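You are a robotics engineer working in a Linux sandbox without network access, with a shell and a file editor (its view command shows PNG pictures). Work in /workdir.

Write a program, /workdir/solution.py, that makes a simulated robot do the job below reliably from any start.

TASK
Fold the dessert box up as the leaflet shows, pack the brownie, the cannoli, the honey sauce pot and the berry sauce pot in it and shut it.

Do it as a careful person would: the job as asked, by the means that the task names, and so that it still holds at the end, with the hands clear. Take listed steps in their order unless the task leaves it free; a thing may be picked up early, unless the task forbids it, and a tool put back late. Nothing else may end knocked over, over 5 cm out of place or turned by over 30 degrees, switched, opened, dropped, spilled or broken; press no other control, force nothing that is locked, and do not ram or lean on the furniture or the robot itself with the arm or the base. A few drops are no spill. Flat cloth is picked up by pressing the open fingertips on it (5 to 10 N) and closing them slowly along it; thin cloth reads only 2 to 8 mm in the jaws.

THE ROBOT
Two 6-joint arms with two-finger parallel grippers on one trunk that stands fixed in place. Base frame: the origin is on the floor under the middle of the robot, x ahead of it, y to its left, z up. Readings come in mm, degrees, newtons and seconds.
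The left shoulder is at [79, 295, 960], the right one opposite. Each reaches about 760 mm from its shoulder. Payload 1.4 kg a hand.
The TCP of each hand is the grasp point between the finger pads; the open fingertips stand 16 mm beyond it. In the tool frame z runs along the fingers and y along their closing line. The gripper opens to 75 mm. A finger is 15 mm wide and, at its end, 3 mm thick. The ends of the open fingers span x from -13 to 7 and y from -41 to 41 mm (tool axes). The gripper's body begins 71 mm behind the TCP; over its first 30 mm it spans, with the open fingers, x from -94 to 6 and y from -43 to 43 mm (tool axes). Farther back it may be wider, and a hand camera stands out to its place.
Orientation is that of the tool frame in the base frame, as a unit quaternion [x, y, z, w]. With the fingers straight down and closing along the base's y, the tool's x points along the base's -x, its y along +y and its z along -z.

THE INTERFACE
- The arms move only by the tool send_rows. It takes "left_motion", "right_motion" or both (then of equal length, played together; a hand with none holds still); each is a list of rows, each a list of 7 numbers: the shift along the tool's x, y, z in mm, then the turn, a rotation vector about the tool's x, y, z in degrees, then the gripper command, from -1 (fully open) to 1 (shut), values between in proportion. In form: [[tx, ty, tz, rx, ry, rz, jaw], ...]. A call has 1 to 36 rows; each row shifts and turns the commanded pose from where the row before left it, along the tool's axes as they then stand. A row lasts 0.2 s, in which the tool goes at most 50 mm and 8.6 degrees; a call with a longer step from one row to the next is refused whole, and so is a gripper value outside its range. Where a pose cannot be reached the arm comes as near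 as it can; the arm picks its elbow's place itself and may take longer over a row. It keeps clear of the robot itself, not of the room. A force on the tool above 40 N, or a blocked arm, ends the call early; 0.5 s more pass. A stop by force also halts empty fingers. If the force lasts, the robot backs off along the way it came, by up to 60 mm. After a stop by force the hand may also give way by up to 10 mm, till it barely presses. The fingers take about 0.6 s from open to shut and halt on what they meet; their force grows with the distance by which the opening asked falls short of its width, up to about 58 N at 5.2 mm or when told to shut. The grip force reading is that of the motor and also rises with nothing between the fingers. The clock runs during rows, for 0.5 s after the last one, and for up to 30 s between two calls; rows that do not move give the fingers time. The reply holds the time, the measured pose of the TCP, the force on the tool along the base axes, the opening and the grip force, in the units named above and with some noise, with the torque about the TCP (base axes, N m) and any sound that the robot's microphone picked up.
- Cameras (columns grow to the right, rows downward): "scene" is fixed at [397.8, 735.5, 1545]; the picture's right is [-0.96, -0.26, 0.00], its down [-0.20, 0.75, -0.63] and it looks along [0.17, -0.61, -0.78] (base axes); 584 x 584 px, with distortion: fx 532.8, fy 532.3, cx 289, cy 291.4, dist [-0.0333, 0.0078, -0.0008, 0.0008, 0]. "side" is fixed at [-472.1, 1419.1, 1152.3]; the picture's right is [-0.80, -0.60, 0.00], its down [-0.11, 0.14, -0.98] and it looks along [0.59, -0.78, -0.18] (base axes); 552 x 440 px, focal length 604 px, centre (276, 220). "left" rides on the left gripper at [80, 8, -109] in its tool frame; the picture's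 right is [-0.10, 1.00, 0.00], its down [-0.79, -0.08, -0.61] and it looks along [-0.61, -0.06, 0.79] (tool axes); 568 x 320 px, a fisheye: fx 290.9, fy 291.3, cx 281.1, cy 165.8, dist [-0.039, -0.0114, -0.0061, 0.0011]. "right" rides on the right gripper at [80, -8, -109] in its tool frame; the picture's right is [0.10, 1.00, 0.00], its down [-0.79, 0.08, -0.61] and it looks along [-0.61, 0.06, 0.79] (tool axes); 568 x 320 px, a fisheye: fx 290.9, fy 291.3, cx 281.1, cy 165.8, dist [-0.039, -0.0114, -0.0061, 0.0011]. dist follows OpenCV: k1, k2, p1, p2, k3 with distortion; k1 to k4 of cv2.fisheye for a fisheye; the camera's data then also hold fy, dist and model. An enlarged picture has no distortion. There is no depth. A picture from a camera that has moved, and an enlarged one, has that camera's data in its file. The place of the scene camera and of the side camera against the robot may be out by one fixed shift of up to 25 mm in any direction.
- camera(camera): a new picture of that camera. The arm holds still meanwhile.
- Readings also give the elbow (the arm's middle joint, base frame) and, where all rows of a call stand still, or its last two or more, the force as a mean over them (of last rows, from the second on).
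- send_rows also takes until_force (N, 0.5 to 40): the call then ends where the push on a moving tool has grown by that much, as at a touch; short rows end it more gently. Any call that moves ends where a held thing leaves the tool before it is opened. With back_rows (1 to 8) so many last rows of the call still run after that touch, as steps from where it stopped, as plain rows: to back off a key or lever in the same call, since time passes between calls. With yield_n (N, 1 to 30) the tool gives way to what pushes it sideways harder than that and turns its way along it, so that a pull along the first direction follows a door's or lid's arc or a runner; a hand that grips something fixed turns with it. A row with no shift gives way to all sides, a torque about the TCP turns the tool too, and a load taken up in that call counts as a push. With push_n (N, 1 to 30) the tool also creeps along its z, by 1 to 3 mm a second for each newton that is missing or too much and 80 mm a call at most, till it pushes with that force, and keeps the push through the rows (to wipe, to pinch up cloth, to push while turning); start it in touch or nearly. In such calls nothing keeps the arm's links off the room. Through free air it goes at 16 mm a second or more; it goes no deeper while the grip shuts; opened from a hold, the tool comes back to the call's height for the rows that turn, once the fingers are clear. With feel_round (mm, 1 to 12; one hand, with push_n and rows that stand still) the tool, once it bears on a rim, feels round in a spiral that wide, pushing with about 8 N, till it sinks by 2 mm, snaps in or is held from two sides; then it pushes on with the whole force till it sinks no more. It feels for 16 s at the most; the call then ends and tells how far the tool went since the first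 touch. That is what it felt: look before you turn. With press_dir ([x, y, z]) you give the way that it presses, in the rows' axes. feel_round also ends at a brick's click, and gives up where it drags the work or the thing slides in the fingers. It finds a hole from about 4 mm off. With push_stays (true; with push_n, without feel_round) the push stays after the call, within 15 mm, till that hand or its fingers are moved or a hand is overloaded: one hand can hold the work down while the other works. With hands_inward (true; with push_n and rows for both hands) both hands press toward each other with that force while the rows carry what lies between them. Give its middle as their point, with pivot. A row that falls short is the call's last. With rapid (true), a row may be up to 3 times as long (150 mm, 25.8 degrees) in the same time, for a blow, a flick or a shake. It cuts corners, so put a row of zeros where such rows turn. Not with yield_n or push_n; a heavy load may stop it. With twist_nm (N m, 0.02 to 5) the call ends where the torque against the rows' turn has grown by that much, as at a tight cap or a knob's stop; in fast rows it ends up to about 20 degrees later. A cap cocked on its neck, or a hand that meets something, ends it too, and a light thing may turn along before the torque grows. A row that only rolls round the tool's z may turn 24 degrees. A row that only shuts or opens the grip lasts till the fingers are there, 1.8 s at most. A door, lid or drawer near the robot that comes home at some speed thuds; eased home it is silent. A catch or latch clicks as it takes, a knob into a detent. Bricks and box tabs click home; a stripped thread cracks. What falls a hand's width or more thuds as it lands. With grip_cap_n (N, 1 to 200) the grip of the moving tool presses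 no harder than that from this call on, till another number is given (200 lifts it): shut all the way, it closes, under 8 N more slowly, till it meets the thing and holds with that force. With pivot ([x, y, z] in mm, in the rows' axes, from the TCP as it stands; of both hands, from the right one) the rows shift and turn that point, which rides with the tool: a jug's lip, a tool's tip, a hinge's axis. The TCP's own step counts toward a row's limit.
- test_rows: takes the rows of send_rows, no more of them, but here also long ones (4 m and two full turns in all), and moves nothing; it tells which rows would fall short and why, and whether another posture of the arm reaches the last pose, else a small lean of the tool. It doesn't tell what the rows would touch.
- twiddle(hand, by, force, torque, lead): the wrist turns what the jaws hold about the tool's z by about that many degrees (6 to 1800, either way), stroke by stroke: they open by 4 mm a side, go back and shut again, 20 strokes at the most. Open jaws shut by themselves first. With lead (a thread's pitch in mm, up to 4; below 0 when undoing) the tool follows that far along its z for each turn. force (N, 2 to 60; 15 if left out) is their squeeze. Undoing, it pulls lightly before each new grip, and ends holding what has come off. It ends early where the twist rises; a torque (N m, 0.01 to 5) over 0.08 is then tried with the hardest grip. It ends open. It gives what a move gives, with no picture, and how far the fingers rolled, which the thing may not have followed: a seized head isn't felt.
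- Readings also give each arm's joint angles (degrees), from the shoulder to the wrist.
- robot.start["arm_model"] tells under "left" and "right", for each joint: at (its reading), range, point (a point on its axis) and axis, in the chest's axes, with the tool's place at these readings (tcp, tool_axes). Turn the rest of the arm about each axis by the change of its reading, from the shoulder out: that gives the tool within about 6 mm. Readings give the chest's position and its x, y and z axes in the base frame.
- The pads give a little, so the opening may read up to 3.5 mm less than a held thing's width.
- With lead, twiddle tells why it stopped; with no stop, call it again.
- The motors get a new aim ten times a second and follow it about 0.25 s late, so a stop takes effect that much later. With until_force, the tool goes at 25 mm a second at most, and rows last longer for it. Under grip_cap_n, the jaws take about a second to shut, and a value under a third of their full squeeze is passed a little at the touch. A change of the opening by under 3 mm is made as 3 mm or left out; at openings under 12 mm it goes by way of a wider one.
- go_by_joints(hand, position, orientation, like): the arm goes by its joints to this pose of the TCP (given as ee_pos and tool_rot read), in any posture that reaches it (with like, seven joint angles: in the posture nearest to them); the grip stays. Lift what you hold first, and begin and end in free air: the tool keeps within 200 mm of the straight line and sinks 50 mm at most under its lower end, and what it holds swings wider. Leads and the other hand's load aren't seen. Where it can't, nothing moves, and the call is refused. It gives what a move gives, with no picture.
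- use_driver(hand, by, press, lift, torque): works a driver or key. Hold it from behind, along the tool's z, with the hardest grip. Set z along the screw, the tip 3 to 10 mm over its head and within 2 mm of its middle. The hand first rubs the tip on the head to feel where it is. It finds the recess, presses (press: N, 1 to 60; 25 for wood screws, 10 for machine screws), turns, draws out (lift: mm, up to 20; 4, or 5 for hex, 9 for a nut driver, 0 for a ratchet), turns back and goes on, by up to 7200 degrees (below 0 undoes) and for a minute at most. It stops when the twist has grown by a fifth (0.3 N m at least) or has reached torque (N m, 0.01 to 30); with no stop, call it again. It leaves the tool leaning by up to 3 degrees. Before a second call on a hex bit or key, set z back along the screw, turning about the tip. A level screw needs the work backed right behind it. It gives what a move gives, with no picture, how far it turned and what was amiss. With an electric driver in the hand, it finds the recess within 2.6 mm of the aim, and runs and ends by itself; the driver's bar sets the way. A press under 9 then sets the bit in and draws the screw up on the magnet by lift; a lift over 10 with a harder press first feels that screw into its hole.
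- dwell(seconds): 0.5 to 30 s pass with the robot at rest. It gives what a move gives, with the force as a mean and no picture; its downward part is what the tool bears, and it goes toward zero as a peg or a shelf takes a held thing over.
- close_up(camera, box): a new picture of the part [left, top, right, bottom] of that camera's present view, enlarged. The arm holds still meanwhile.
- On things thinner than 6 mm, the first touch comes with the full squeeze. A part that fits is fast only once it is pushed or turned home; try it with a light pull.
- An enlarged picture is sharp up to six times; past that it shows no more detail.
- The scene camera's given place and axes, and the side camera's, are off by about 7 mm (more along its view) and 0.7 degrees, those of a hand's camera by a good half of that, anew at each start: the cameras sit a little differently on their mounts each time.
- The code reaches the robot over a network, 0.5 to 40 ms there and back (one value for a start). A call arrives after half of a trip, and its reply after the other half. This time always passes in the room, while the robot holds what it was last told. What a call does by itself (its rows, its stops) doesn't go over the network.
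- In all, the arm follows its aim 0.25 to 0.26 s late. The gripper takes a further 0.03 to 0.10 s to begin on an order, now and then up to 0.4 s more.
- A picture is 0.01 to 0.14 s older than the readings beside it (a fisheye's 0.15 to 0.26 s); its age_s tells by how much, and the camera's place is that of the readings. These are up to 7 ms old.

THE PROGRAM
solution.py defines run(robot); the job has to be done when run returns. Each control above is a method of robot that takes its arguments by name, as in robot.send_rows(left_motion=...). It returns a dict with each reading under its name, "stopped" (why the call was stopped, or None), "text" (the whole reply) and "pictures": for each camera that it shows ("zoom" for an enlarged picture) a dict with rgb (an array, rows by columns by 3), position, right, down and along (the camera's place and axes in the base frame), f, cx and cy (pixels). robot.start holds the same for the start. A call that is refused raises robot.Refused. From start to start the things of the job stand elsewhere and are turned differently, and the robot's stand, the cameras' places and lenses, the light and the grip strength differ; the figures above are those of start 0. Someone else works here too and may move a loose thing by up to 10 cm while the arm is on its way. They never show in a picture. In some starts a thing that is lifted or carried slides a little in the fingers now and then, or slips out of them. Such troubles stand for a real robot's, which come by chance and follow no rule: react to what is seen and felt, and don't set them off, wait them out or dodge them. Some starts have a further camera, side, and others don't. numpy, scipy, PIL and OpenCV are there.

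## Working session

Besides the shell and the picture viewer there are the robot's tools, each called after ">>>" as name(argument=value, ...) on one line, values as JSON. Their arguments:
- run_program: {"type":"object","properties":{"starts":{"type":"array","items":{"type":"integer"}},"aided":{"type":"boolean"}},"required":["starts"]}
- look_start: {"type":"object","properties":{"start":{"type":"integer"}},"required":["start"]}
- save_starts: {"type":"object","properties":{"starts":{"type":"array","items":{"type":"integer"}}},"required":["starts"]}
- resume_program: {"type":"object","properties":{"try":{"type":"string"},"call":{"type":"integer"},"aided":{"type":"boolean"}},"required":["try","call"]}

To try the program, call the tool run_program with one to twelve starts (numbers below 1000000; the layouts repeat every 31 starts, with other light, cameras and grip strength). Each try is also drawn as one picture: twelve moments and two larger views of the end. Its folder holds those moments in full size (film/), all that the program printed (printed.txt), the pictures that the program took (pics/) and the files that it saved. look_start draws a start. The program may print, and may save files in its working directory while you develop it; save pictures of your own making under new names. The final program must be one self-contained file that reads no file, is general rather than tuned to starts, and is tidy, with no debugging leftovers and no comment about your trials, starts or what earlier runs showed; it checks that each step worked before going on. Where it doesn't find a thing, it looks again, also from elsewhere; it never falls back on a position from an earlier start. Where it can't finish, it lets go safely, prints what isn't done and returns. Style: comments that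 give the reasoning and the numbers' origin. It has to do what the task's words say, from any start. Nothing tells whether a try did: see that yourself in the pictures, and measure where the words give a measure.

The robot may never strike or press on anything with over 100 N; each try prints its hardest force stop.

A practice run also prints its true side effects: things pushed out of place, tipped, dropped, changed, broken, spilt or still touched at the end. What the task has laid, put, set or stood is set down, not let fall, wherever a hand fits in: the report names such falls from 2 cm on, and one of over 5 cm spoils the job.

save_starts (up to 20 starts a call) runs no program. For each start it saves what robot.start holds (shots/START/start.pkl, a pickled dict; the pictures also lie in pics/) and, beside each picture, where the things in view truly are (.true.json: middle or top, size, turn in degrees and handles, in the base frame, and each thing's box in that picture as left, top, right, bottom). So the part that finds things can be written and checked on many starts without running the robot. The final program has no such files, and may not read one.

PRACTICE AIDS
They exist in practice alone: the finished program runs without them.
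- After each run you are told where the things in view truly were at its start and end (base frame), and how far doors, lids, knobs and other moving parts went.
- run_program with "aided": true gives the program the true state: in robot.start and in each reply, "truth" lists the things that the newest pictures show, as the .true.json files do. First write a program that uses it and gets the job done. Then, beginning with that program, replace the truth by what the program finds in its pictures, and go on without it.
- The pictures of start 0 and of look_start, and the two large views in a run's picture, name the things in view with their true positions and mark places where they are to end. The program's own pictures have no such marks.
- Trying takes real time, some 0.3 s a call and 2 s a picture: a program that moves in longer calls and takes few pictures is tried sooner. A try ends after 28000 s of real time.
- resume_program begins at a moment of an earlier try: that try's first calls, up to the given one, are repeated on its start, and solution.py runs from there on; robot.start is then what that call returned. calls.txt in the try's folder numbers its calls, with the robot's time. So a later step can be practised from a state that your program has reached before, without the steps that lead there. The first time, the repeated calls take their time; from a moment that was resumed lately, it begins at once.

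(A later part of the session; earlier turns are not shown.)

>>> run_program(starts=[62,63,65,68,71,74,76,79,81,83,85,88], aided=true)

```text
start 62: the program ran to its end; ended at 110 s after 70 calls; force stops 0; side effects: none; picture: runs/073_start62/film.png
truly, at the start (base frame, mm): dessert box middle [483.0, 254.0, 741.0], turned -81.0 degrees; brownie middle [569.0, -122.0, 762.0], turned -110.0 degrees; dessert box inside top [487.0, 254.0, 743.0], turned -81.0 degrees; cannoli middle [645.0, -127.0, 763.0], turned -98.0 degrees; honey sauce pot middle [503.0, -72.0, 762.0], turned -102.0 degrees; berry sauce pot middle [428.0, -113.0, 762.0], turned -102.0 degrees; dessert box front wall middle [388.0, 238.0, 741.0], turned to 0.0 degrees (shut 90.0, open 0.0); dessert box right front ear middle [410.0, 111.0, 741.0], turned to -0.0 degrees (shut 90.0, open 0.0); dessert box right outer wall middle [505.0, 120.0, 741.0], turned to 0.0 degrees (shut 90.0, open 0.0); dessert box left front ear middle [369.0, 365.0, 741.0], turned to -0.0 degrees (shut 90.0, open 0.0); dessert box right wall top middle [511.0, 84.0, 741.0], turned to 0.0 degrees (shut 90.0, open 0.0); dessert board middle [537.0, -105.0, 746.0], turned -102.0 degrees; dessert box right inner wall middle [517.0, 49.0, 741.0], turned to 0.0 degrees (shut 90.0, open 0.0); dessert box left outer wall middle [461.0, 388.0, 741.0], turned to 0.0 degrees (shut 90.0, open 0.0); dessert box back wall middle [579.0, 269.0, 741.0], turned to -0.0 degrees (shut 90.0, open 0.0); dessert box right back ear middle [598.0, 142.0, 741.0], turned to 0.0 degrees (shut 90.0, open 0.0)
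truly, at the end (base frame, mm): dessert box middle [502.0, 245.0, 742.0], turned -82.0 degrees; brownie middle [569.0, -122.0, 762.0], turned -110.0 degrees; dessert box inside top [506.0, 245.0, 743.0], turned -82.0 degrees; cannoli middle [645.0, -127.0, 763.0], turned -98.0 degrees; honey sauce pot middle [503.0, -72.0, 762.0], turned -102.0 degrees; berry sauce pot middle [428.0, -113.0, 762.0], turned -102.0 degrees; dessert box left front ear middle [391.0, 360.0, 747.0], turned to 0.0 degrees (shut 90.0, open 0.0); dessert box left inner wall middle [474.0, 450.0, 743.0], turned to 0.0 degrees (shut 90.0, open 0.0); dessert box left wall top middle [479.0, 415.0, 742.0], turned to 0.0 degrees (shut 90.0, open 0.0); dessert box left outer wall middle [484.0, 379.0, 742.0], turned to 0.6 degrees (shut 90.0, open 0.0); dessert box front wall middle [407.0, 232.0, 747.0], turned to 9.5 degrees (shut 90.0, open 0.0); dessert box left back ear middle [579.0, 385.0, 742.0], turned to 0.0 degrees (shut 90.0, open 0.0); dessert box right front ear middle [425.0, 105.0, 747.0], turned to 0.0 degrees (shut 90.0, open 0.0); dessert box back wall middle [597.0, 257.0, 742.0], turned to -0.6 degrees (shut 90.0, open 0.0)
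truly, parts that move: dessert box front wall turns from 90 (shut) to 0 (open) degrees: 0 at the start, 0 to 34.1 on the way, 9.5 at the end; dessert box right front ear turns from 90 (shut) to 0 (open) degrees: -0 at the start, -0 to -0 on the way, 0 at the end; dessert box right outer wall turns from 90 (shut) to 0 (open) degrees: 0 at the start, 0 to 0.8 on the way, 0.6 at the end; dessert box left front ear turns from 90 (shut) to 0 (open) degrees: -0 at the start, -0 to -0 on the way, 0 at the end; dessert box right wall top turns from 90 (shut) to 0 (open) degrees: 0 at the start, 0 to 0 on the way, -0 at the end; dessert box right inner wall turns from 90 (shut) to 0 (open) degrees: 0 at the start, 0 to 0 on the way, -0 at the end; dessert box left outer wall turns from 90 (shut) to 0 (open) degrees: 0 at the start, 0 to 0.8 on the way, 0.6 at the end; dessert box back wall turns from 90 (shut) to 0 (open) degrees: -0 at the start, -1.3 to -0 on the way, -0.6 at the end

start 63: the program ran to its end; ended at 1048 s after 608 calls; force stops 0; side effects: none; picture: runs/073_start63/film.png
truly, at the start (base frame, mm): dessert box middle [357.0, 296.0, 741.0], turned -77.0 degrees; brownie middle [434.0, -118.0, 762.0], turned -102.0 degrees; dessert box inside top [361.0, 297.0, 743.0], turned -77.0 degrees; cannoli middle [510.0, -113.0, 763.0], turned -90.0 degrees; honey sauce pot middle [361.0, -78.0, 762.0], turned -94.0 degrees; berry sauce pot middle [293.0, -129.0, 762.0], turned -94.0 degrees; dessert box right front ear middle [293.0, 150.0, 741.0], turned to -0.0 degrees (shut 90.0, open 0.0); dessert box front wall middle [263.0, 275.0, 741.0], turned to 0.0 degrees (shut 90.0, open 0.0); dessert box right outer wall middle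 [387.0, 164.0, 741.0], turned to 0.0 degrees (shut 90.0, open 0.0); dessert box right wall top middle [395.0, 129.0, 741.0], turned to 0.0 degrees (shut 90.0, open 0.0); dessert box right inner wall middle [403.0, 94.0, 741.0], turned to 0.0 degrees (shut 90.0, open 0.0); dessert box right back ear middle [478.0, 192.0, 741.0], turned to 0.0 degrees (shut 90.0, open 0.0); dessert box back wall middle [452.0, 318.0, 741.0], turned to -0.0 degrees (shut 90.0, open 0.0); dessert box left front ear middle [236.0, 401.0, 741.0], turned to -0.0 degrees (shut 90.0, open 0.0); dessert box left outer wall middle [327.0, 429.0, 741.0], turned to 0.0 degrees (shut 90.0, open 0.0); dessert box left wall top middle [320.0, 464.0, 741.0], turned to 0.0 degrees (shut 90.0, open 0.0)
truly, at the end (base frame, mm): dessert box middle [420.0, 103.0, 741.0], turned -115.0 degrees; brownie middle [464.0, 132.0, 753.0], turned -112.0 degrees; dessert box inside top [423.0, 102.0, 743.0], turned -115.0 degrees; cannoli middle [427.0, 64.0, 754.0], turned -113.0 degrees; honey sauce pot middle [407.0, 152.0, 753.0], turned -123.0 degrees; berry sauce pot middle [376.0, 86.0, 753.0], turned 175.0 degrees; dessert box left front ear middle [430.0, 209.0, 773.0], turned to 89.6 degrees (shut 90.0, open 0.0); dessert box left wall top middle [462.0, 194.0, 806.0], turned to 92.5 degrees (shut 90.0, open 0.0); dessert box left outer wall middle [463.0, 197.0, 774.0], turned to 89.6 degrees (shut 90.0, open 0.0); dessert box left lid wing middle [495.0, 164.0, 871.0], turned to 102.3 degrees (shut 90.0, open 0.0); dessert box left inner wall middle [460.0, 191.0, 774.0], turned to 86.9 degrees (shut 90.0, open 0.0); dessert box front wall middle [362.0, 130.0, 774.0], turned to 90.2 degrees (shut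 90.0, open 0.0); dessert box left back ear middle [494.0, 179.0, 773.0], turned to 89.6 degrees (shut 90.0, open 0.0); dessert box tuck flap middle [467.0, 81.0, 954.0], turned to 41.1 degrees (shut 90.0, open 0.0); dessert board middle [400.0, -106.0, 746.0], turned -94.0 degrees; dessert box lid middle [480.0, 75.0, 869.0], turned to -3.4 degrees (shut 90.0, open 0.0)
truly, parts that move: dessert box right front ear turns from 90 (shut) to 0 (open) degrees: -0 at the start, -0 to 149.9 on the way, 89.6 at the end; dessert box front wall turns from 90 (shut) to 0 (open) degrees: 0 at the start, 0 to 112.7 on the way, 90.2 at the end; dessert box right outer wall turns from 90 (shut) to 0 (open) degrees: 0 at the start, -0.1 to 90.4 on the way, 89.6 at the end; dessert box right wall top turns from 90 (shut) to 0 (open) degrees: 0 at the start, -0.3 to 94 on the way, 91.3 at the end; dessert box right inner wall turns from 90 (shut) to 0 (open) degrees: 0 at the start, -0.1 to 113.1 on the way, 88.1 at the end; dessert box right back ear turns from 90 (shut) to 0 (open) degrees: 0 at the start, -78.2 to 146.9 on the way, 89.6 at the end; dessert box back wall turns from 90 (shut) to 0 (open) degrees: -0 at the start, -0.1 to 162.3 on the way, 90.4 at the end; dessert box left front ear turns from 90 (shut) to 0 (open) degrees: -0 at the start, -0 to 172 on the way, 89.6 at the end

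start 65: the program ran to its end; ended at 1350 s after 830 calls; force stops 1, the hardest at 40 N; side effects: none; picture: runs/073_start65/film.png
truly, at the start (base frame, mm): dessert box middle [330.0, 202.0, 741.0], turned -60.0 degrees; brownie middle [364.0, -189.0, 762.0], turned 47.0 degrees; dessert box inside top [333.0, 204.0, 743.0], turned -60.0 degrees; cannoli middle [297.0, -154.0, 763.0], turned 59.0 degrees; honey sauce pot middle [405.0, -261.0, 762.0], turned 55.0 degrees; berry sauce pot middle [490.0, -253.0, 762.0], turned 55.0 degrees; dessert board middle [386.0, -217.0, 746.0], turned 55.0 degrees; dessert box front wall middle [246.0, 154.0, 741.0], turned to 0.0 degrees (shut 90.0, open 0.0); dessert box right front ear middle [311.0, 43.0, 741.0], turned to -0.0 degrees (shut 90.0, open 0.0); dessert box right outer wall middle [397.0, 84.0, 741.0], turned to 0.0 degrees (shut 90.0, open 0.0); dessert box right wall top middle [415.0, 53.0, 741.0], turned to 0.0 degrees (shut 90.0, open 0.0); dessert box right inner wall middle [433.0, 22.0, 741.0], turned to 0.0 degrees (shut 90.0, open 0.0); dessert box back wall middle [414.0, 250.0, 741.0], turned to -0.0 degrees (shut 90.0, open 0.0); dessert box right back ear middle [476.0, 138.0, 741.0], turned to 0.0 degrees (shut 90.0, open 0.0); dessert box left front ear middle [183.0, 266.0, 741.0], turned to -0.0 degrees (shut 90.0, open 0.0); dessert box left outer wall middle [262.0, 320.0, 741.0], turned to 0.0 degrees (shut 90.0, open 0.0)
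truly, at the end (base frame, mm): dessert box middle [422.0, 136.0, 741.0], turned -114.0 degrees; brownie middle [464.0, 165.0, 753.0], turned -19.0 degrees; dessert box inside top [426.0, 135.0, 743.0], turned -114.0 degrees; cannoli middle [447.0, 91.0, 754.0], turned 71.0 degrees; honey sauce pot middle [408.0, 180.0, 753.0], turned 28.0 degrees; berry sauce pot middle [376.0, 111.0, 753.0], turned 29.0 degrees; dessert box left front ear middle [430.0, 242.0, 773.0], turned to 89.6 degrees (shut 90.0, open 0.0); dessert box left wall top middle [463.0, 228.0, 806.0], turned to 94.1 degrees (shut 90.0, open 0.0); dessert board middle [387.0, -217.0, 746.0], turned 55.0 degrees; dessert box left outer wall middle [464.0, 231.0, 774.0], turned to 89.6 degrees (shut 90.0, open 0.0); dessert box front wall middle [363.0, 162.0, 774.0], turned to 89.4 degrees (shut 90.0, open 0.0); dessert box left inner wall middle [461.0, 224.0, 774.0], turned to 85.3 degrees (shut 90.0, open 0.0); dessert box left lid wing middle [458.0, 216.0, 780.0], turned to 101.8 degrees (shut 90.0, open 0.0); dessert box tuck flap middle [366.0, 161.0, 773.0], turned to 88.1 degrees (shut 90.0, open 0.0); dessert box left back ear middle [494.0, 214.0, 772.0], turned to 89.6 degrees (shut 90.0, open 0.0); dessert box lid middle [423.0, 136.0, 804.0], turned to 91.5 degrees (shut 90.0, open 0.0)
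truly, parts that move: dessert box front wall turns from 90 (shut) to 0 (open) degrees: 0 at the start, 0 to 115.1 on the way, 89.4 at the end; dessert box right front ear turns from 90 (shut) to 0 (open) degrees: -0 at the start, -0 to 142.6 on the way, 89.6 at the end; dessert box right outer wall turns from 90 (shut) to 0 (open) degrees: 0 at the start, -0.3 to 90.4 on the way, 89.6 at the end; dessert box right wall top turns from 90 (shut) to 0 (open) degrees: 0 at the start, -0.3 to 94.3 on the way, 91 at the end; dessert box right inner wall turns from 90 (shut) to 0 (open) degrees: 0 at the start, -0.1 to 117.3 on the way, 88.4 at the end; dessert box back wall turns from 90 (shut) to 0 (open) degrees: -0 at the start, -0.1 to 162.4 on the way, 90.6 at the end; dessert box right back ear turns from 90 (shut) to 0 (open) degrees: 0 at the start, -78.6 to 165.9 on the way, 89.6 at the end; dessert box left front ear turns from 90 (shut) to 0 (open) degrees: -0 at the start, -3.8 to 156.4 on the way, 89.6 at the end

start 68: the program ran to its end; ended at 1063 s after 569 calls; force stops 2, the hardest at 40 N; side effects: none; picture: runs/073_start68/film.png
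truly, at the start (base frame, mm): dessert box middle [380.0, 289.0, 741.0], turned -110.0 degrees; brownie middle [468.0, -105.0, 762.0], turned -90.0 degrees; dessert box inside top [383.0, 287.0, 743.0], turned -110.0 degrees; cannoli middle [541.0, -85.0, 763.0], turned -78.0 degrees; honey sauce pot middle [389.0, -82.0, 762.0], turned -82.0 degrees; berry sauce pot middle [333.0, -145.0, 762.0], turned -82.0 degrees; dessert box right outer wall middle [332.0, 161.0, 741.0], turned to 0.0 degrees (shut 90.0, open 0.0); dessert box right front ear middle [246.0, 201.0, 741.0], turned to -0.0 degrees (shut 90.0, open 0.0); dessert box front wall middle [289.0, 322.0, 741.0], turned to 0.0 degrees (shut 90.0, open 0.0); dessert box right wall top middle [320.0, 127.0, 741.0], turned to 0.0 degrees (shut 90.0, open 0.0); dessert box right inner wall middle [308.0, 94.0, 741.0], turned to 0.0 degrees (shut 90.0, open 0.0); dessert box right back ear middle [424.0, 135.0, 741.0], turned to 0.0 degrees (shut 90.0, open 0.0); dessert box back wall middle [470.0, 255.0, 741.0], turned to -0.0 degrees (shut 90.0, open 0.0); dessert box left front ear middle [335.0, 442.0, 741.0], turned to -0.0 degrees (shut 90.0, open 0.0); dessert box left outer wall middle [427.0, 416.0, 741.0], turned to 0.0 degrees (shut 90.0, open 0.0); dessert box right lid wing middle [520.0, 113.0, 741.0], turned to 0.0 degrees (shut 90.0, open 0.0)
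truly, at the end (base frame, mm): dessert box middle [497.0, 302.0, 741.0], turned -113.0 degrees; brownie middle [468.0, -105.0, 762.0], turned -90.0 degrees; dessert box inside top [501.0, 300.0, 743.0], turned -113.0 degrees; cannoli middle [541.0, -85.0, 763.0], turned -78.0 degrees; honey sauce pot middle [359.0, -77.0, 762.0], turned -83.0 degrees; berry sauce pot middle [333.0, -145.0, 762.0], turned -82.0 degrees; dessert box front wall middle [424.0, 333.0, 770.0], turned to 62.4 degrees (shut 90.0, open 0.0); dessert box left front ear middle [476.0, 451.0, 769.0], turned to 0.0 degrees (shut 90.0, open 0.0); dessert box right front ear middle [407.0, 229.0, 782.0], turned to 85.2 degrees (shut 90.0, open 0.0); dessert box tuck flap middle [545.0, 281.0, 943.0], turned to 69.6 degrees (shut 90.0, open 0.0); dessert box lid middle [564.0, 273.0, 869.0], turned to -0.6 degrees (shut 90.0, open 0.0); dessert box left outer wall middle [551.0, 427.0, 742.0], turned to 0.3 degrees (shut 90.0, open 0.0); dessert box left lid wing middle [611.0, 379.0, 870.0], turned to 0.5 degrees (shut 90.0, open 0.0); dessert box right inner wall middle [434.0, 157.0, 793.0], turned to 60.5 degrees (shut 90.0, open 0.0); dessert box left wall top middle [565.0, 460.0, 742.0], turned to -0.0 degrees (shut 90.0, open 0.0); dessert box right outer wall middle [443.0, 178.0, 750.0], turned to 15.0 degrees (shut 90.0, open 0.0)
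truly, parts that move: dessert box right outer wall turns from 90 (shut) to 0 (open) degrees: 0 at the start, -0.7 to 90.5 on the way, 15 at the end; dessert box right front ear turns from 90 (shut) to 0 (open) degrees: -0 at the start, -0 to 144.3 on the way, 85.2 at the end; dessert box front wall turns from 90 (shut) to 0 (open) degrees: 0 at the start, 0 to 121 on the way, 62.4 at the end; dessert box right wall top turns from 90 (shut) to 0 (open) degrees: 0 at the start, -0.4 to 72.7 on the way, 36.1 at the end; dessert box right inner wall turns from 90 (shut) to 0 (open) degrees: 0 at the start, 0 to 119.6 on the way, 60.5 at the end; dessert box right back ear turns from 90 (shut) to 0 (open) degrees: 0 at the start, -76.4 to 156.8 on the way, 75.3 at the end; dessert box back wall turns from 90 (shut) to 0 (open) degrees: -0 at the start, -0 to 161.7 on the way, 85.9 at the end; dessert box left front ear turns from 90 (shut) to 0 (open) degrees: -0 at the start, -0 to -0 on the way, 0 at the end

start 71: the program ran to its end; ended at 1004 s after 516 calls; force stops 1, the hardest at 40 N; side effects: none; picture: runs/073_start71/film.png
truly, at the start (base frame, mm): dessert box middle [338.0, 219.0, 741.0], turned -64.0 degrees; brownie middle [399.0, -148.0, 762.0], turned 27.0 degrees; dessert box inside top [341.0, 221.0, 743.0], turned -64.0 degrees; cannoli middle [348.0, -93.0, 763.0], turned 39.0 degrees; honey sauce pot middle [414.0, -229.0, 762.0], turned 35.0 degrees; berry sauce pot middle [497.0, -250.0, 762.0], turned 35.0 degrees; dessert board middle [411.0, -182.0, 746.0], turned 35.0 degrees; dessert box front wall middle [251.0, 176.0, 741.0], turned to 0.0 degrees (shut 90.0, open 0.0); dessert box right front ear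 middle [310.0, 61.0, 741.0], turned to -0.0 degrees (shut 90.0, open 0.0); dessert box right inner wall middle [430.0, 33.0, 741.0], turned to 0.0 degrees (shut 90.0, open 0.0); dessert box right outer wall middle [398.0, 97.0, 741.0], turned to 0.0 degrees (shut 90.0, open 0.0); dessert box right wall top middle [414.0, 65.0, 741.0], turned to 0.0 degrees (shut 90.0, open 0.0); dessert box back wall middle [424.0, 262.0, 741.0], turned to -0.0 degrees (shut 90.0, open 0.0); dessert box right back ear middle [480.0, 146.0, 741.0], turned to 0.0 degrees (shut 90.0, open 0.0); dessert box left front ear middle [195.0, 292.0, 741.0], turned to -0.0 degrees (shut 90.0, open 0.0); dessert box left outer wall middle [277.0, 340.0, 741.0], turned to 0.0 degrees (shut 90.0, open 0.0)
truly, at the end (base frame, mm): dessert box middle [404.0, 310.0, 741.0], turned -91.0 degrees; brownie middle [399.0, -150.0, 762.0], turned 28.0 degrees; dessert box inside top [408.0, 310.0, 743.0], turned -91.0 degrees; cannoli middle [348.0, -97.0, 763.0], turned 37.0 degrees; honey sauce pot middle [414.0, -231.0, 762.0], turned 36.0 degrees; berry sauce pot middle [497.0, -252.0, 762.0], turned 36.0 degrees; dessert box left front ear middle [327.0, 440.0, 769.0], turned to -0.0 degrees (shut 90.0, open 0.0); dessert box front wall middle [325.0, 311.0, 770.0], turned to 60.6 degrees (shut 90.0, open 0.0); dessert box tuck flap middle [477.0, 308.0, 943.0], turned to 68.9 degrees (shut 90.0, open 0.0); dessert box left lid wing middle [493.0, 425.0, 868.0], turned to 0.3 degrees (shut 90.0, open 0.0); dessert box left outer wall middle [407.0, 446.0, 742.0], turned to 0.3 degrees (shut 90.0, open 0.0); dessert box left wall top middle [407.0, 482.0, 742.0], turned to 1.0 degrees (shut 90.0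, open 0.0); dessert box lid middle [491.0, 308.0, 867.0], turned to -0.0 degrees (shut 90.0, open 0.0); dessert box left inner wall middle [408.0, 517.0, 743.0], turned to 0.7 degrees (shut 90.0, open 0.0); dessert box left back ear middle [489.0, 434.0, 770.0], turned to -28.2 degrees (shut 90.0, open 0.0); dessert box right front ear middle [348.0, 210.0, 783.0], turned to 88.8 degrees (shut 90.0, open 0.0)
truly, parts that move: dessert box front wall turns from 90 (shut) to 0 (open) degrees: 0 at the start, 0 to 114 on the way, 60.6 at the end; dessert box right front ear turns from 90 (shut) to 0 (open) degrees: -0 at the start, -0 to 153 on the way, 88.8 at the end; dessert box right inner wall turns from 90 (shut) to 0 (open) degrees: 0 at the start, 0 to 117.3 on the way, 67.2 at the end; dessert box right outer wall turns from 90 (shut) to 0 (open) degrees: 0 at the start, -0.1 to 90.5 on the way, 22.4 at the end; dessert box right wall top turns from 90 (shut) to 0 (open) degrees: 0 at the start, -0.4 to 80.3 on the way, 43.4 at the end; dessert box back wall turns from 90 (shut) to 0 (open) degrees: -0 at the start, -0.4 to 160.7 on the way, 80.1 at the end; dessert box right back ear turns from 90 (shut) to 0 (open) degrees: 0 at the start, -73 to 153.5 on the way, 60.8 at the end; dessert box left front ear turns from 90 (shut) to 0 (open) degrees: -0 at the start, -0.1 to -0 on the way, -0 at the end

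start 74: the program ran to its end; ended at 1139 s after 646 calls; force stops 1, the hardest at 40 N; side effects: none; picture: runs/073_start74/film.png
truly, at the start (base frame, mm): dessert box middle [453.0, 117.0, 741.0], turned -57.0 degrees; brownie middle [492.0, -315.0, 762.0], turned 176.0 degrees; dessert box inside top [456.0, 119.0, 743.0], turned -57.0 degrees; cannoli middle [507.0, -389.0, 763.0], turned -172.0 degrees; honey sauce pot middle [521.0, -238.0, 762.0], turned -176.0 degrees; berry sauce pot middle [462.0, -177.0, 762.0], turned -176.0 degrees; dessert box front wall middle [373.0, 64.0, 741.0], turned to 0.0 degrees (shut 90.0, open 0.0); dessert box left front ear middle [302.0, 172.0, 741.0], turned to -0.0 degrees (shut 90.0, open 0.0); dessert box right front ear middle [444.0, -43.0, 741.0], turned to -0.0 degrees (shut 90.0, open 0.0); dessert box left outer wall middle [378.0, 230.0, 741.0], turned to 0.0 degrees (shut 90.0, open 0.0); dessert box left wall top middle [358.0, 260.0, 741.0], turned to 0.0 degrees (shut 90.0, open 0.0); dessert box right outer wall middle [528.0, 4.0, 741.0], turned to 0.0 degrees (shut 90.0, open 0.0); dessert box left inner wall middle [339.0, 290.0, 741.0], turned to 0.0 degrees (shut 90.0, open 0.0); dessert box right wall top middle [548.0, -26.0, 741.0], turned to 0.0 degrees (shut 90.0, open 0.0); dessert box back wall middle [533.0, 170.0, 741.0], turned to -0.0 degrees (shut 90.0, open 0.0); dessert box left back ear middle [461.0, 277.0, 741.0], turned to 0.0 degrees (shut 90.0, open 0.0)
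truly, at the end (base frame, mm): dessert box middle [417.0, 117.0, 741.0], turned -111.0 degrees; brownie middle [441.0, 153.0, 753.0], turned 159.0 degrees; dessert box inside top [421.0, 116.0, 743.0], turned -111.0 degrees; cannoli middle [442.0, 63.0, 754.0], turned -108.0 degrees; honey sauce pot middle [397.0, 168.0, 753.0], turned 155.0 degrees; berry sauce pot middle [374.0, 98.0, 753.0], turned 146.0 degrees; dessert box left front ear middle [420.0, 223.0, 773.0], turned to 89.6 degrees (shut 90.0, open 0.0); dessert box left wall top middle [453.0, 210.0, 806.0], turned to 93.9 degrees (shut 90.0, open 0.0); dessert board middle [499.0, -280.0, 746.0], turned -176.0 degrees; dessert box left outer wall middle [455.0, 213.0, 774.0], turned to 89.6 degrees (shut 90.0, open 0.0); dessert box left inner wall middle [452.0, 207.0, 774.0], turned to 85.4 degrees (shut 90.0, open 0.0); dessert box left lid wing middle [449.0, 198.0, 780.0], turned to 102.1 degrees (shut 90.0, open 0.0); dessert box front wall middle [357.0, 140.0, 774.0], turned to 89.4 degrees (shut 90.0, open 0.0); dessert box tuck flap middle [360.0, 139.0, 773.0], turned to 88.1 degrees (shut 90.0, open 0.0); dessert box left back ear middle [486.0, 198.0, 772.0], turned to 89.6 degrees (shut 90.0, open 0.0); dessert box lid middle [418.0, 117.0, 804.0], turned to 91.5 degrees (shut 90.0, open 0.0)
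truly, parts that move: dessert box front wall turns from 90 (shut) to 0 (open) degrees: 0 at the start, 0 to 116.5 on the way, 89.4 at the end; dessert box left front ear turns from 90 (shut) to 0 (open) degrees: -0 at the start, -0.5 to 172 on the way, 89.6 at the end; dessert box right front ear turns from 90 (shut) to 0 (open) degrees: -0 at the start, -0 to 152.5 on the way, 89.6 at the end; dessert box left outer wall turns from 90 (shut) to 0 (open) degrees: 0 at the start, 0 to 90.7 on the way, 89.6 at the end; dessert box left wall top turns from 90 (shut) to 0 (open) degrees: 0 at the start, 0 to 98.2 on the way, 93.9 at the end; dessert box right outer wall turns from 90 (shut) to 0 (open) degrees: 0 at the start, -0.1 to 90.4 on the way, 89.6 at the end; dessert box left inner wall turns from 90 (shut) to 0 (open) degrees: 0 at the start, 0 to 111.7 on the way, 85.4 at the end; dessert box right wall top turns from 90 (shut) to 0 (open) degrees: 0 at the start, -0.4 to 86.9 on the way, 84.1 at the end

start 76: the program ran to its end; ended at 1023 s after 600 calls; force stops 1, the hardest at 40 N; side effects: none; picture: runs/073_start76/film.png
truly, at the start (base frame, mm): dessert box middle [472.0, 198.0, 741.0], turned -87.0 degrees; brownie middle [507.0, -161.0, 762.0], turned 66.0 degrees; dessert box inside top [476.0, 198.0, 743.0], turned -87.0 degrees; cannoli middle [432.0, -151.0, 763.0], turned 78.0 degrees; honey sauce pot middle [570.0, -215.0, 762.0], turned 74.0 degrees; berry sauce pot middle [647.0, -180.0, 762.0], turned 74.0 degrees; dessert box front wall middle [376.0, 194.0, 741.0], turned to 0.0 degrees (shut 90.0, open 0.0); dessert box right front ear middle [383.0, 65.0, 741.0], turned to -0.0 degrees (shut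 90.0, open 0.0); dessert box left front ear middle [370.0, 322.0, 741.0], turned to -0.0 degrees (shut 90.0, open 0.0); dessert box right outer wall middle [479.0, 62.0, 741.0], turned to 0.0 degrees (shut 90.0, open 0.0); dessert box right wall top middle [480.0, 27.0, 741.0], turned to 0.0 degrees (shut 90.0, open 0.0); dessert box left outer wall middle [465.0, 334.0, 741.0], turned to 0.0 degrees (shut 90.0, open 0.0); dessert box right inner wall middle [482.0, -9.0, 741.0], turned to 0.0 degrees (shut 90.0, open 0.0); dessert box left wall top middle [463.0, 370.0, 741.0], turned to 0.0 degrees (shut 90.0, open 0.0); dessert box back wall middle [568.0, 203.0, 741.0], turned to -0.0 degrees (shut 90.0, open 0.0); dessert box right back ear middle [573.0, 74.0, 741.0], turned to 0.0 degrees (shut 90.0, open 0.0)
truly, at the end (base frame, mm): dessert box middle [423.0, 114.0, 741.0], turned -113.0 degrees; brownie middle [461.0, 138.0, 753.0], turned -23.0 degrees; dessert box inside top [427.0, 113.0, 743.0], turned -113.0 degrees; cannoli middle [442.0, 69.0, 754.0], turned 67.0 degrees; honey sauce pot middle [407.0, 159.0, 753.0], turned 41.0 degrees; berry sauce pot middle [377.0, 95.0, 753.0], turned 40.0 degrees; dessert box left front ear middle [430.0, 220.0, 773.0], turned to 89.6 degrees (shut 90.0, open 0.0); dessert box left wall top middle [463.0, 206.0, 806.0], turned to 93.2 degrees (shut 90.0, open 0.0); dessert box left outer wall middle [464.0, 210.0, 774.0], turned to 89.6 degrees (shut 90.0, open 0.0); dessert box left inner wall middle [461.0, 203.0, 774.0], turned to 86.2 degrees (shut 90.0, open 0.0); dessert box left lid wing middle [458.0, 194.0, 780.0], turned to 102.2 degrees (shut 90.0, open 0.0); dessert box front wall middle [364.0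, 140.0, 774.0], turned to 89.4 degrees (shut 90.0, open 0.0); dessert box tuck flap middle [367.0, 138.0, 773.0], turned to 88.1 degrees (shut 90.0, open 0.0); dessert box left back ear middle [495.0, 193.0, 772.0], turned to 89.6 degrees (shut 90.0, open 0.0); dessert box lid middle [424.0, 114.0, 804.0], turned to 91.5 degrees (shut 90.0, open 0.0); dessert board middle [538.0, -180.0, 746.0], turned 74.0 degrees
truly, parts that move: dessert box front wall turns from 90 (shut) to 0 (open) degrees: 0 at the start, 0 to 122.4 on the way, 89.4 at the end; dessert box right front ear turns from 90 (shut) to 0 (open) degrees: -0 at the start, -0 to 147 on the way, 89.6 at the end; dessert box left front ear turns from 90 (shut) to 0 (open) degrees: -0 at the start, -3.6 to 172 on the way, 89.6 at the end; dessert box right outer wall turns from 90 (shut) to 0 (open) degrees: 0 at the start, -1.7 to 90.4 on the way, 89.7 at the end; dessert box right wall top turns from 90 (shut) to 0 (open) degrees: 0 at the start, -0.1 to 81.5 on the way, 78.8 at the end; dessert box left outer wall turns from 90 (shut) to 0 (open) degrees: 0 at the start, -0.5 to 90.7 on the way, 89.6 at the end; dessert box right inner wall turns from 90 (shut) to 0 (open) degrees: 0 at the start, 0 to 114.6 on the way, 100.5 at the end; dessert box left wall top turns from 90 (shut) to 0 (open) degrees: 0 at the start, -0.1 to 98.7 on the way, 93.2 at the end

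start 79: the program ran to its end; ended at 865 s after 478 calls; force stops 1, the hardest at 40 N; side effects: none; picture: runs/073_start79/film.png
truly, at the start (base frame, mm): dessert box middle [479.0, 187.0, 741.0], turned -79.0 degrees; brownie middle [575.0, -166.0, 762.0], turned -98.0 degrees; dessert box inside top [482.0, 188.0, 743.0], turned -79.0 degrees; cannoli middle [650.0, -156.0, 763.0], turned -86.0 degrees; honey sauce pot middle [500.0, -130.0, 762.0], turned -90.0 degrees; berry sauce pot middle [435.0, -185.0, 762.0], turned -90.0 degrees; dessert box front wall middle [384.0, 168.0, 741.0], turned to 0.0 degrees (shut 90.0, open 0.0); dessert box left front ear middle [360.0, 295.0, 741.0], turned to -0.0 degrees (shut 90.0, open 0.0); dessert box right front ear middle [410.0, 42.0, 741.0], turned to -0.0 degrees (shut 90.0, open 0.0); dessert box left outer wall middle [452.0, 321.0, 741.0], turned to 0.0 degrees (shut 90.0, open 0.0); dessert board middle [540.0, -156.0, 746.0], turned -90.0 degrees; dessert box right outer wall middle [505.0, 54.0, 741.0], turned to 0.0 degrees (shut 90.0, open 0.0); dessert box left wall top middle [445.0, 356.0, 741.0], turned to 0.0 degrees (shut 90.0, open 0.0); dessert box back wall middle [573.0, 206.0, 741.0], turned to -0.0 degrees (shut 90.0, open 0.0); dessert box right wall top middle [512.0, 19.0, 741.0], turned to 0.0 degrees (shut 90.0, open 0.0); dessert box left inner wall middle [438.0, 390.0, 741.0], turned to 0.0 degrees (shut 90.0, open 0.0)
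truly, at the end (base frame, mm): dessert box middle [440.0, 103.0, 741.0], turned -94.0 degrees; brownie middle [585.0, -185.0, 762.0], turned -90.0 degrees; dessert box inside top [444.0, 102.0, 743.0], turned -94.0 degrees; cannoli middle [658.0, -165.0, 763.0], turned -78.0 degrees; honey sauce pot middle [506.0, -161.0, 762.0], turned -82.0 degrees; berry sauce pot middle [449.0, -223.0, 762.0], turned -82.0 degrees; dessert box left wall top middle [447.0, 203.0, 806.0], turned to 92.5 degrees (shut 90.0, open 0.0); dessert box left front ear middle [411.0, 205.0, 773.0], turned to 89.6 degrees (shut 90.0, open 0.0); dessert box left outer wall middle [447.0, 206.0, 774.0], turned to 89.6 degrees (shut 90.0, open 0.0); dessert box left lid wing middle [525.0, 214.0, 869.0], turned to 0.5 degrees (shut 90.0, open 0.0); dessert box left inner wall middle [446.0, 199.0, 774.0], turned to 86.9 degrees (shut 90.0, open 0.0); dessert box left back ear middle [482.0, 200.0, 773.0], turned to 89.6 degrees (shut 90.0, open 0.0); dessert box front wall middle [376.0, 106.0, 774.0], turned to 89.8 degrees (shut 90.0, open 0.0); dessert box tuck flap middle [507.0, 98.0, 945.0], turned to 66.7 degrees (shut 90.0, open 0.0); dessert box lid middle [518.0, 98.0, 868.0], turned to -10.6 degrees (shut 90.0, open 0.0); dessert board middle [549.0, -180.0, 746.0], turned -82.0 degrees
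truly, parts that move: dessert box front wall turns from 90 (shut) to 0 (open) degrees: 0 at the start, 0 to 112.2 on the way, 89.8 at the end; dessert box left front ear turns from 90 (shut) to 0 (open) degrees: -0 at the start, -2.2 to 143.6 on the way, 89.6 at the end; dessert box right front ear turns from 90 (shut) to 0 (open) degrees: -0 at the start, -0 to 154.7 on the way, 89.6 at the end; dessert box left outer wall turns from 90 (shut) to 0 (open) degrees: 0 at the start, 0 to 90.4 on the way, 89.6 at the end; dessert box right outer wall turns from 90 (shut) to 0 (open) degrees: 0 at the start, -3.7 to 90.5 on the way, 89.6 at the end; dessert box left wall top turns from 90 (shut) to 0 (open) degrees: 0 at the start, -0.2 to 98.3 on the way, 92.5 at the end; dessert box back wall turns from 90 (shut) to 0 (open) degrees: -0 at the start, -0.5 to 162.2 on the way, 88.9 at the end; dessert box right wall top turns from 90 (shut) to 0 (open) degrees: 0 at the start, -0.1 to 94.1 on the way, 92.3 at the end

start 81: the program ran to its end; ended at 953 s after 566 calls; force stops 1, the hardest at 40 N; side effects: none; picture: runs/073_start81/film.png
truly, at the start (base frame, mm): dessert box middle [414.0, 42.0, 741.0], turned -97.0 degrees; brownie middle [485.0, -306.0, 762.0], turned -39.0 degrees; dessert box inside top [418.0, 41.0, 743.0], turned -97.0 degrees; cannoli middle [516.0, -237.0, 763.0], turned -27.0 degrees; honey sauce pot middle [416.0, -352.0, 762.0], turned -31.0 degrees; berry sauce pot middle [429.0, -436.0, 762.0], turned -31.0 degrees; dessert box front wall middle [319.0, 53.0, 741.0], turned to 0.0 degrees (shut 90.0, open 0.0); dessert box right front ear middle [304.0, -75.0, 741.0], turned to -0.0 degrees (shut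 90.0, open 0.0); dessert box left front ear middle [335.0, 181.0, 741.0], turned to -0.0 degrees (shut 90.0, open 0.0); dessert box right outer wall middle [398.0, -93.0, 741.0], turned to 0.0 degrees (shut 90.0, open 0.0); dessert box left outer wall middle [431.0, 177.0, 741.0], turned to 0.0 degrees (shut 90.0, open 0.0); dessert box right wall top middle [394.0, -129.0, 741.0], turned to 0.0 degrees (shut 90.0, open 0.0); dessert box left wall top middle [435.0, 212.0, 741.0], turned to 0.0 degrees (shut 90.0, open 0.0); dessert box back wall middle [510.0, 30.0, 741.0], turned to -0.0 degrees (shut 90.0, open 0.0); dessert box right inner wall middle [389.0, -164.0, 741.0], turned to 0.0 degrees (shut 90.0, open 0.0); dessert box right back ear middle [493.0, -98.0, 741.0], turned to 0.0 degrees (shut 90.0, open 0.0)
truly, at the end (base frame, mm): dessert box middle [420.0, 120.0, 741.0], turned -109.0 degrees; brownie middle [455.0, 146.0, 753.0], turned -17.0 degrees; dessert box inside top [423.0, 119.0, 743.0], turned -109.0 degrees; cannoli middle [440.0, 64.0, 754.0], turned 72.0 degrees; honey sauce pot middle [402.0, 163.0, 753.0], turned -42.0 degrees; berry sauce pot middle [377.0, 97.0, 753.0], turned -28.0 degrees; dessert board middle [459.0, -331.0, 746.0], turned -32.0 degrees; dessert box left front ear middle [419.0, 227.0, 773.0], turned to 89.6 degrees (shut 90.0, open 0.0); dessert box left wall top middle [453.0, 215.0, 806.0], turned to 92.6 degrees (shut 90.0, open 0.0); dessert box left outer wall middle [454.0, 218.0, 774.0], turned to 89.6 degrees (shut 90.0, open 0.0); dessert box left inner wall middle [452.0, 211.0, 774.0], turned to 86.7 degrees (shut 90.0, open 0.0); dessert box left lid wing middle [449.0, 202.0, 780.0], turned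 to 102.2 degrees (shut 90.0, open 0.0); dessert box front wall middle [359.0, 142.0, 774.0], turned to 89.4 degrees (shut 90.0, open 0.0); dessert box tuck flap middle [362.0, 141.0, 773.0], turned to 88.1 degrees (shut 90.0, open 0.0); dessert box left back ear middle [486.0, 203.0, 772.0], turned to 89.6 degrees (shut 90.0, open 0.0); dessert box lid middle [420.0, 120.0, 804.0], turned to 91.5 degrees (shut 90.0, open 0.0)
truly, parts that move: dessert box front wall turns from 90 (shut) to 0 (open) degrees: 0 at the start, 0 to 120.7 on the way, 89.4 at the end; dessert box right front ear turns from 90 (shut) to 0 (open) degrees: -0 at the start, -0 to 144.8 on the way, 89.6 at the end; dessert box left front ear turns from 90 (shut) to 0 (open) degrees: -0 at the start, -3.5 to 172 on the way, 89.6 at the end; dessert box right outer wall turns from 90 (shut) to 0 (open) degrees: 0 at the start, 0 to 90.4 on the way, 89.7 at the end; dessert box left outer wall turns from 90 (shut) to 0 (open) degrees: 0 at the start, 0 to 90.7 on the way, 89.6 at the end; dessert box right wall top turns from 90 (shut) to 0 (open) degrees: 0 at the start, -0.4 to 83.3 on the way, 79.9 at the end; dessert box left wall top turns from 90 (shut) to 0 (open) degrees: 0 at the start, 0 to 99.1 on the way, 92.6 at the end; dessert box back wall turns from 90 (shut) to 0 (open) degrees: -0 at the start, -0.1 to 162.3 on the way, 90.6 at the end

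start 83: the program ran to its end; ended at 1025 s after 522 calls; force stops 1, the hardest at 40 N; side effects: none; picture: runs/073_start83/film.png
truly, at the start (base frame, mm): dessert box middle [386.0, 152.0, 741.0], turned -87.0 degrees; brownie middle [471.0, -182.0, 762.0], turned -103.0 degrees; dessert box inside top [390.0, 152.0, 743.0], turned -87.0 degrees; cannoli middle [546.0, -178.0, 763.0], turned -91.0 degrees; honey sauce pot middle [399.0, -141.0, 762.0], turned -95.0 degrees; berry sauce pot middle [329.0, -190.0, 762.0], turned -95.0 degrees; dessert box front wall middle [290.0, 147.0, 741.0], turned to 0.0 degrees (shut 90.0, open 0.0); dessert box right front ear middle [297.0, 19.0, 741.0], turned to -0.0 degrees (shut 90.0, open 0.0); dessert box right outer wall middle [392.0, 16.0, 741.0], turned to 0.0 degrees (shut 90.0, open 0.0); dessert box right wall top middle [394.0, -20.0, 741.0], turned to 0.0 degrees (shut 90.0, open 0.0); dessert box left front ear middle [284.0, 276.0, 741.0], turned to -0.0 degrees (shut 90.0, open 0.0); dessert box back wall middle [482.0, 157.0, 741.0], turned to -0.0 degrees (shut 90.0, open 0.0); dessert box right inner wall middle [396.0, -55.0, 741.0], turned to 0.0 degrees (shut 90.0, open 0.0); dessert box right back ear middle [487.0, 28.0, 741.0], turned to 0.0 degrees (shut 90.0, open 0.0); dessert box left outer wall middle [379.0, 288.0, 741.0], turned to 0.0 degrees (shut 90.0, open 0.0); dessert box left wall top middle [378.0, 324.0, 741.0], turned to 0.0 degrees (shut 90.0, open 0.0)
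truly, at the end (base frame, mm): dessert box middle [433.0, 190.0, 741.0], turned -90.0 degrees; brownie middle [471.0, -182.0, 762.0], turned -103.0 degrees; dessert box inside top [437.0, 190.0, 743.0], turned -90.0 degrees; cannoli middle [546.0, -179.0, 763.0], turned -91.0 degrees; honey sauce pot middle [399.0, -141.0, 762.0], turned -95.0 degrees; berry sauce pot middle [329.0, -190.0, 762.0], turned -95.0 degrees; dessert box left front ear middle [352.0, 318.0, 769.0], turned to -0.4 degrees (shut 90.0, open 0.0); dessert box left inner wall middle [431.0, 397.0, 743.0], turned to 0.1 degrees (shut 90.0, open 0.0); dessert box left wall top middle [432.0, 361.0, 742.0], turned to 0.2 degrees (shut 90.0, open 0.0); dessert box left lid wing middle [513.0, 306.0, 869.0], turned to 0.2 degrees (shut 90.0, open 0.0); dessert box left outer wall middle [432.0, 326.0, 742.0], turned to 0.6 degrees (shut 90.0, open 0.0); dessert box front wall middle [353.0, 189.0, 770.0], turned to 60.3 degrees (shut 90.0, open 0.0); dessert box left back ear middle [516.0, 314.0, 771.0], turned to -33.2 degrees (shut 90.0, open 0.0); dessert box tuck flap middle [497.0, 190.0, 945.0], turned to 65.6 degrees (shut 90.0, open 0.0); dessert box lid middle [513.0, 190.0, 868.0], turned to -0.6 degrees (shut 90.0, open 0.0); dessert board middle [437.0, -169.0, 746.0], turned -95.0 degrees
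truly, parts that move: dessert box front wall turns from 90 (shut) to 0 (open) degrees: 0 at the start, 0 to 116.2 on the way, 60.3 at the end; dessert box right front ear turns from 90 (shut) to 0 (open) degrees: -0 at the start, -0 to 146.8 on the way, 86.8 at the end; dessert box right outer wall turns from 90 (shut) to 0 (open) degrees: 0 at the start, -0.1 to 90.5 on the way, 21.7 at the end; dessert box right wall top turns from 90 (shut) to 0 (open) degrees: 0 at the start, -0.3 to 80.8 on the way, 39.2 at the end; dessert box left front ear turns from 90 (shut) to 0 (open) degrees: -0 at the start, -3 to 1.2 on the way, -0.4 at the end; dessert box back wall turns from 90 (shut) to 0 (open) degrees: -0 at the start, -0 to 162 on the way, 82.9 at the end; dessert box right inner wall turns from 90 (shut) to 0 (open) degrees: 0 at the start, 0 to 117.2 on the way, 59 at the end; dessert box right back ear turns from 90 (shut) to 0 (open) degrees: 0 at the start, -77.4 to 160.1 on the way, 73.8 at the end

start 85: the program ran to its end; ended at 1033 s after 605 calls; force stops 0; side effects: none; picture: runs/073_start85/film.png
truly, at the start (base frame, mm): dessert box middle [383.0, 190.0, 741.0], turned -104.0 degrees; brownie middle [496.0, -208.0, 762.0], turned -7.0 degrees; dessert box inside top [387.0, 189.0, 743.0], turned -104.0 degrees; cannoli middle [485.0, -133.0, 763.0], turned 5.0 degrees; honey sauce pot middle [463.0, -284.0, 762.0], turned 1.0 degrees; berry sauce pot middle [519.0, -348.0, 762.0], turned 1.0 degrees; dessert box right front ear middle [260.0, 88.0, 741.0], turned to -0.0 degrees (shut 90.0, open 0.0); dessert box right wall top middle [342.0, 23.0, 741.0], turned to 0.0 degrees (shut 90.0, open 0.0); dessert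 box right outer wall middle [351.0, 58.0, 741.0], turned to 0.0 degrees (shut 90.0, open 0.0); dessert box right inner wall middle [334.0, -11.0, 741.0], turned to 0.0 degrees (shut 90.0, open 0.0); dessert box front wall middle [290.0, 213.0, 741.0], turned to 0.0 degrees (shut 90.0, open 0.0); dessert box right back ear middle [445.0, 43.0, 741.0], turned to 0.0 degrees (shut 90.0, open 0.0); dessert box back wall middle [477.0, 167.0, 741.0], turned to -0.0 degrees (shut 90.0, open 0.0); dessert box right lid wing middle [542.0, 31.0, 741.0], turned to 0.0 degrees (shut 90.0, open 0.0); dessert box left front ear middle [322.0, 338.0, 741.0], turned to -0.0 degrees (shut 90.0, open 0.0); dessert box left outer wall middle [416.0, 322.0, 741.0], turned to 0.0 degrees (shut 90.0, open 0.0)
truly, at the end (base frame, mm): dessert box middle [419.0, 148.0, 741.0], turned -110.0 degrees; brownie middle [448.0, 175.0, 753.0], turned -18.0 degrees; dessert box inside top [423.0, 147.0, 743.0], turned -110.0 degrees; cannoli middle [435.0, 89.0, 754.0], turned 63.0 degrees; honey sauce pot middle [399.0, 195.0, 753.0], turned -21.0 degrees; berry sauce pot middle [370.0, 130.0, 753.0], turned -13.0 degrees; dessert box left front ear middle [420.0, 254.0, 773.0], turned to 89.6 degrees (shut 90.0, open 0.0); dessert box left wall top middle [453.0, 242.0, 806.0], turned to 93.4 degrees (shut 90.0, open 0.0); dessert box left outer wall middle [454.0, 245.0, 774.0], turned to 89.6 degrees (shut 90.0, open 0.0); dessert box left inner wall middle [452.0, 239.0, 774.0], turned to 85.9 degrees (shut 90.0, open 0.0); dessert box left lid wing middle [493.0, 214.0, 872.0], turned to 102.1 degrees (shut 90.0, open 0.0); dessert box front wall middle [359.0, 170.0, 774.0], turned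 to 90.2 degrees (shut 90.0, open 0.0); dessert board middle [487.0, -243.0, 746.0], turned 1.0 degrees; dessert box left back ear middle [486.0, 230.0, 772.0], turned to 89.6 degrees (shut 90.0, open 0.0); dessert box tuck flap middle [476.0, 127.0, 954.0], turned to 41.4 degrees (shut 90.0, open 0.0); dessert box lid middle [485.0, 124.0, 869.0], turned to -7.2 degrees (shut 90.0, open 0.0)
truly, parts that move: dessert box right front ear turns from 90 (shut) to 0 (open) degrees: -0 at the start, -0 to 144.9 on the way, 89.6 at the end; dessert box right wall top turns from 90 (shut) to 0 (open) degrees: 0 at the start, -0.3 to 84.4 on the way, 81.7 at the end; dessert box right outer wall turns from 90 (shut) to 0 (open) degrees: 0 at the start, -0.2 to 90.4 on the way, 89.6 at the end; dessert box right inner wall turns from 90 (shut) to 0 (open) degrees: 0 at the start, -0.1 to 117.1 on the way, 97.6 at the end; dessert box front wall turns from 90 (shut) to 0 (open) degrees: 0 at the start, 0 to 108.5 on the way, 90.2 at the end; dessert box right back ear turns from 90 (shut) to 0 (open) degrees: 0 at the start, -78.8 to 168.5 on the way, 89.6 at the end; dessert box back wall turns from 90 (shut) to 0 (open) degrees: -0 at the start, -0 to 162.5 on the way, 90.6 at the end; dessert box right lid wing turns from 90 (shut) to 0 (open) degrees: 0 at the start, 0 to 62.6 on the way, 16.3 at the end

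start 88: the program ran to its end; ended at 990 s after 555 calls; force stops 1, the hardest at 45 N; side effects: none; picture: runs/073_start88/film.png
truly, at the start (base frame, mm): dessert box middle [432.0, 316.0, 741.0], turned -118.0 degrees; brownie middle [526.0, -97.0, 762.0], turned -110.0 degrees; dessert box inside top [435.0, 314.0, 743.0], turned -118.0 degrees; cannoli middle [602.0, -103.0, 763.0], turned -98.0 degrees; honey sauce pot middle [460.0, -47.0, 762.0], turned -102.0 degrees; berry sauce pot middle [385.0, -87.0, 762.0], turned -102.0 degrees; dessert box right outer wall middle [368.0, 196.0, 741.0], turned to 0.0 degrees (shut 90.0, open 0.0); dessert box right wall top middle [351.0, 164.0, 741.0], turned to 0.0 degrees (shut 90.0, open 0.0); dessert box right inner wall middle [334.0, 133.0, 741.0], turned to 0.0 degrees (shut 90.0, open 0.0); dessert box right front ear middle [287.0, 247.0, 741.0], turned to -0.0 degrees (shut 90.0, open 0.0); dessert box right back ear middle [455.0, 158.0, 741.0], turned to 0.0 degrees (shut 90.0, open 0.0); dessert box front wall middle [347.0, 361.0, 741.0], turned to 0.0 degrees (shut 90.0, open 0.0); dessert box back wall middle [517.0, 271.0, 741.0], turned to -0.0 degrees (shut 90.0, open 0.0); dessert box right lid wing middle [547.0, 123.0, 741.0], turned to 0.0 degrees (shut 90.0, open 0.0); dessert box lid middle [601.0, 226.0, 741.0], turned to -0.0 degrees (shut 90.0, open 0.0); dessert box left outer wall middle [496.0, 436.0, 741.0], turned to 0.0 degrees (shut 90.0, open 0.0)
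truly, at the end (base frame, mm): dessert box middle [426.0, 178.0, 741.0], turned -121.0 degrees; brownie middle [481.0, 205.0, 753.0], turned 148.0 degrees; dessert box inside top [429.0, 176.0, 743.0], turned -121.0 degrees; cannoli middle [453.0, 140.0, 754.0], turned -115.0 degrees; honey sauce pot middle [426.0, 229.0, 753.0], turned -162.0 degrees; berry sauce pot middle [384.0, 166.0, 753.0], turned -165.0 degrees; dessert box left front ear middle [447.0, 282.0, 773.0], turned to 89.6 degrees (shut 90.0, open 0.0); dessert box front wall middle [371.0, 212.0, 774.0], turned to 89.4 degrees (shut 90.0, open 0.0); dessert box tuck flap middle [373.0, 210.0, 773.0], turned to 88.1 degrees (shut 90.0, open 0.0); dessert box left wall top middle [478.0, 264.0, 806.0], turned to 94.5 degrees (shut 90.0, open 0.0); dessert box left lid wing middle [471.0, 252.0, 780.0], turned to 102.4 degrees (shut 90.0, open 0.0); dessert box left outer wall middle [479.0, 267.0, 774.0], turned to 89.6 degrees (shut 90.0, open 0.0); dessert box left inner wall middle [476.0, 261.0, 774.0], turned to 84.9 degrees (shut 90.0, open 0.0); dessert box lid middle [426.0, 178.0, 804.0], turned to 91.5 degrees (shut 90.0, open 0.0); dessert box left back ear middle [507.0, 246.0, 772.0], turned to 89.6 degrees (shut 90.0, open 0.0); dessert box right front ear middle [343.0, 111.0, 773.0], turned to 89.6 degrees (shut 90.0, open 0.0)
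truly, parts that move: dessert box right outer wall turns from 90 (shut) to 0 (open) degrees: 0 at the start, -0.1 to 90.4 on the way, 89.6 at the end; dessert box right wall top turns from 90 (shut) to 0 (open) degrees: 0 at the start, -0.1 to 88.7 on the way, 85.5 at the end; dessert box right inner wall turns from 90 (shut) to 0 (open) degrees: 0 at the start, 0 to 116.8 on the way, 93.9 at the end; dessert box right front ear turns from 90 (shut) to 0 (open) degrees: -0 at the start, -0 to 148.8 on the way, 89.6 at the end; dessert box right back ear turns from 90 (shut) to 0 (open) degrees: 0 at the start, -78.5 to 161.1 on the way, 89.6 at the end; dessert box front wall turns from 90 (shut) to 0 (open) degrees: 0 at the start, 0 to 112.3 on the way, 89.4 at the end; dessert box back wall turns from 90 (shut) to 0 (open) degrees: -0 at the start, -0.1 to 162.4 on the way, 90.6 at the end; dessert box right lid wing turns from 90 (shut) to 0 (open) degrees: 0 at the start, 0 to 172 on the way, 102 at the end
```

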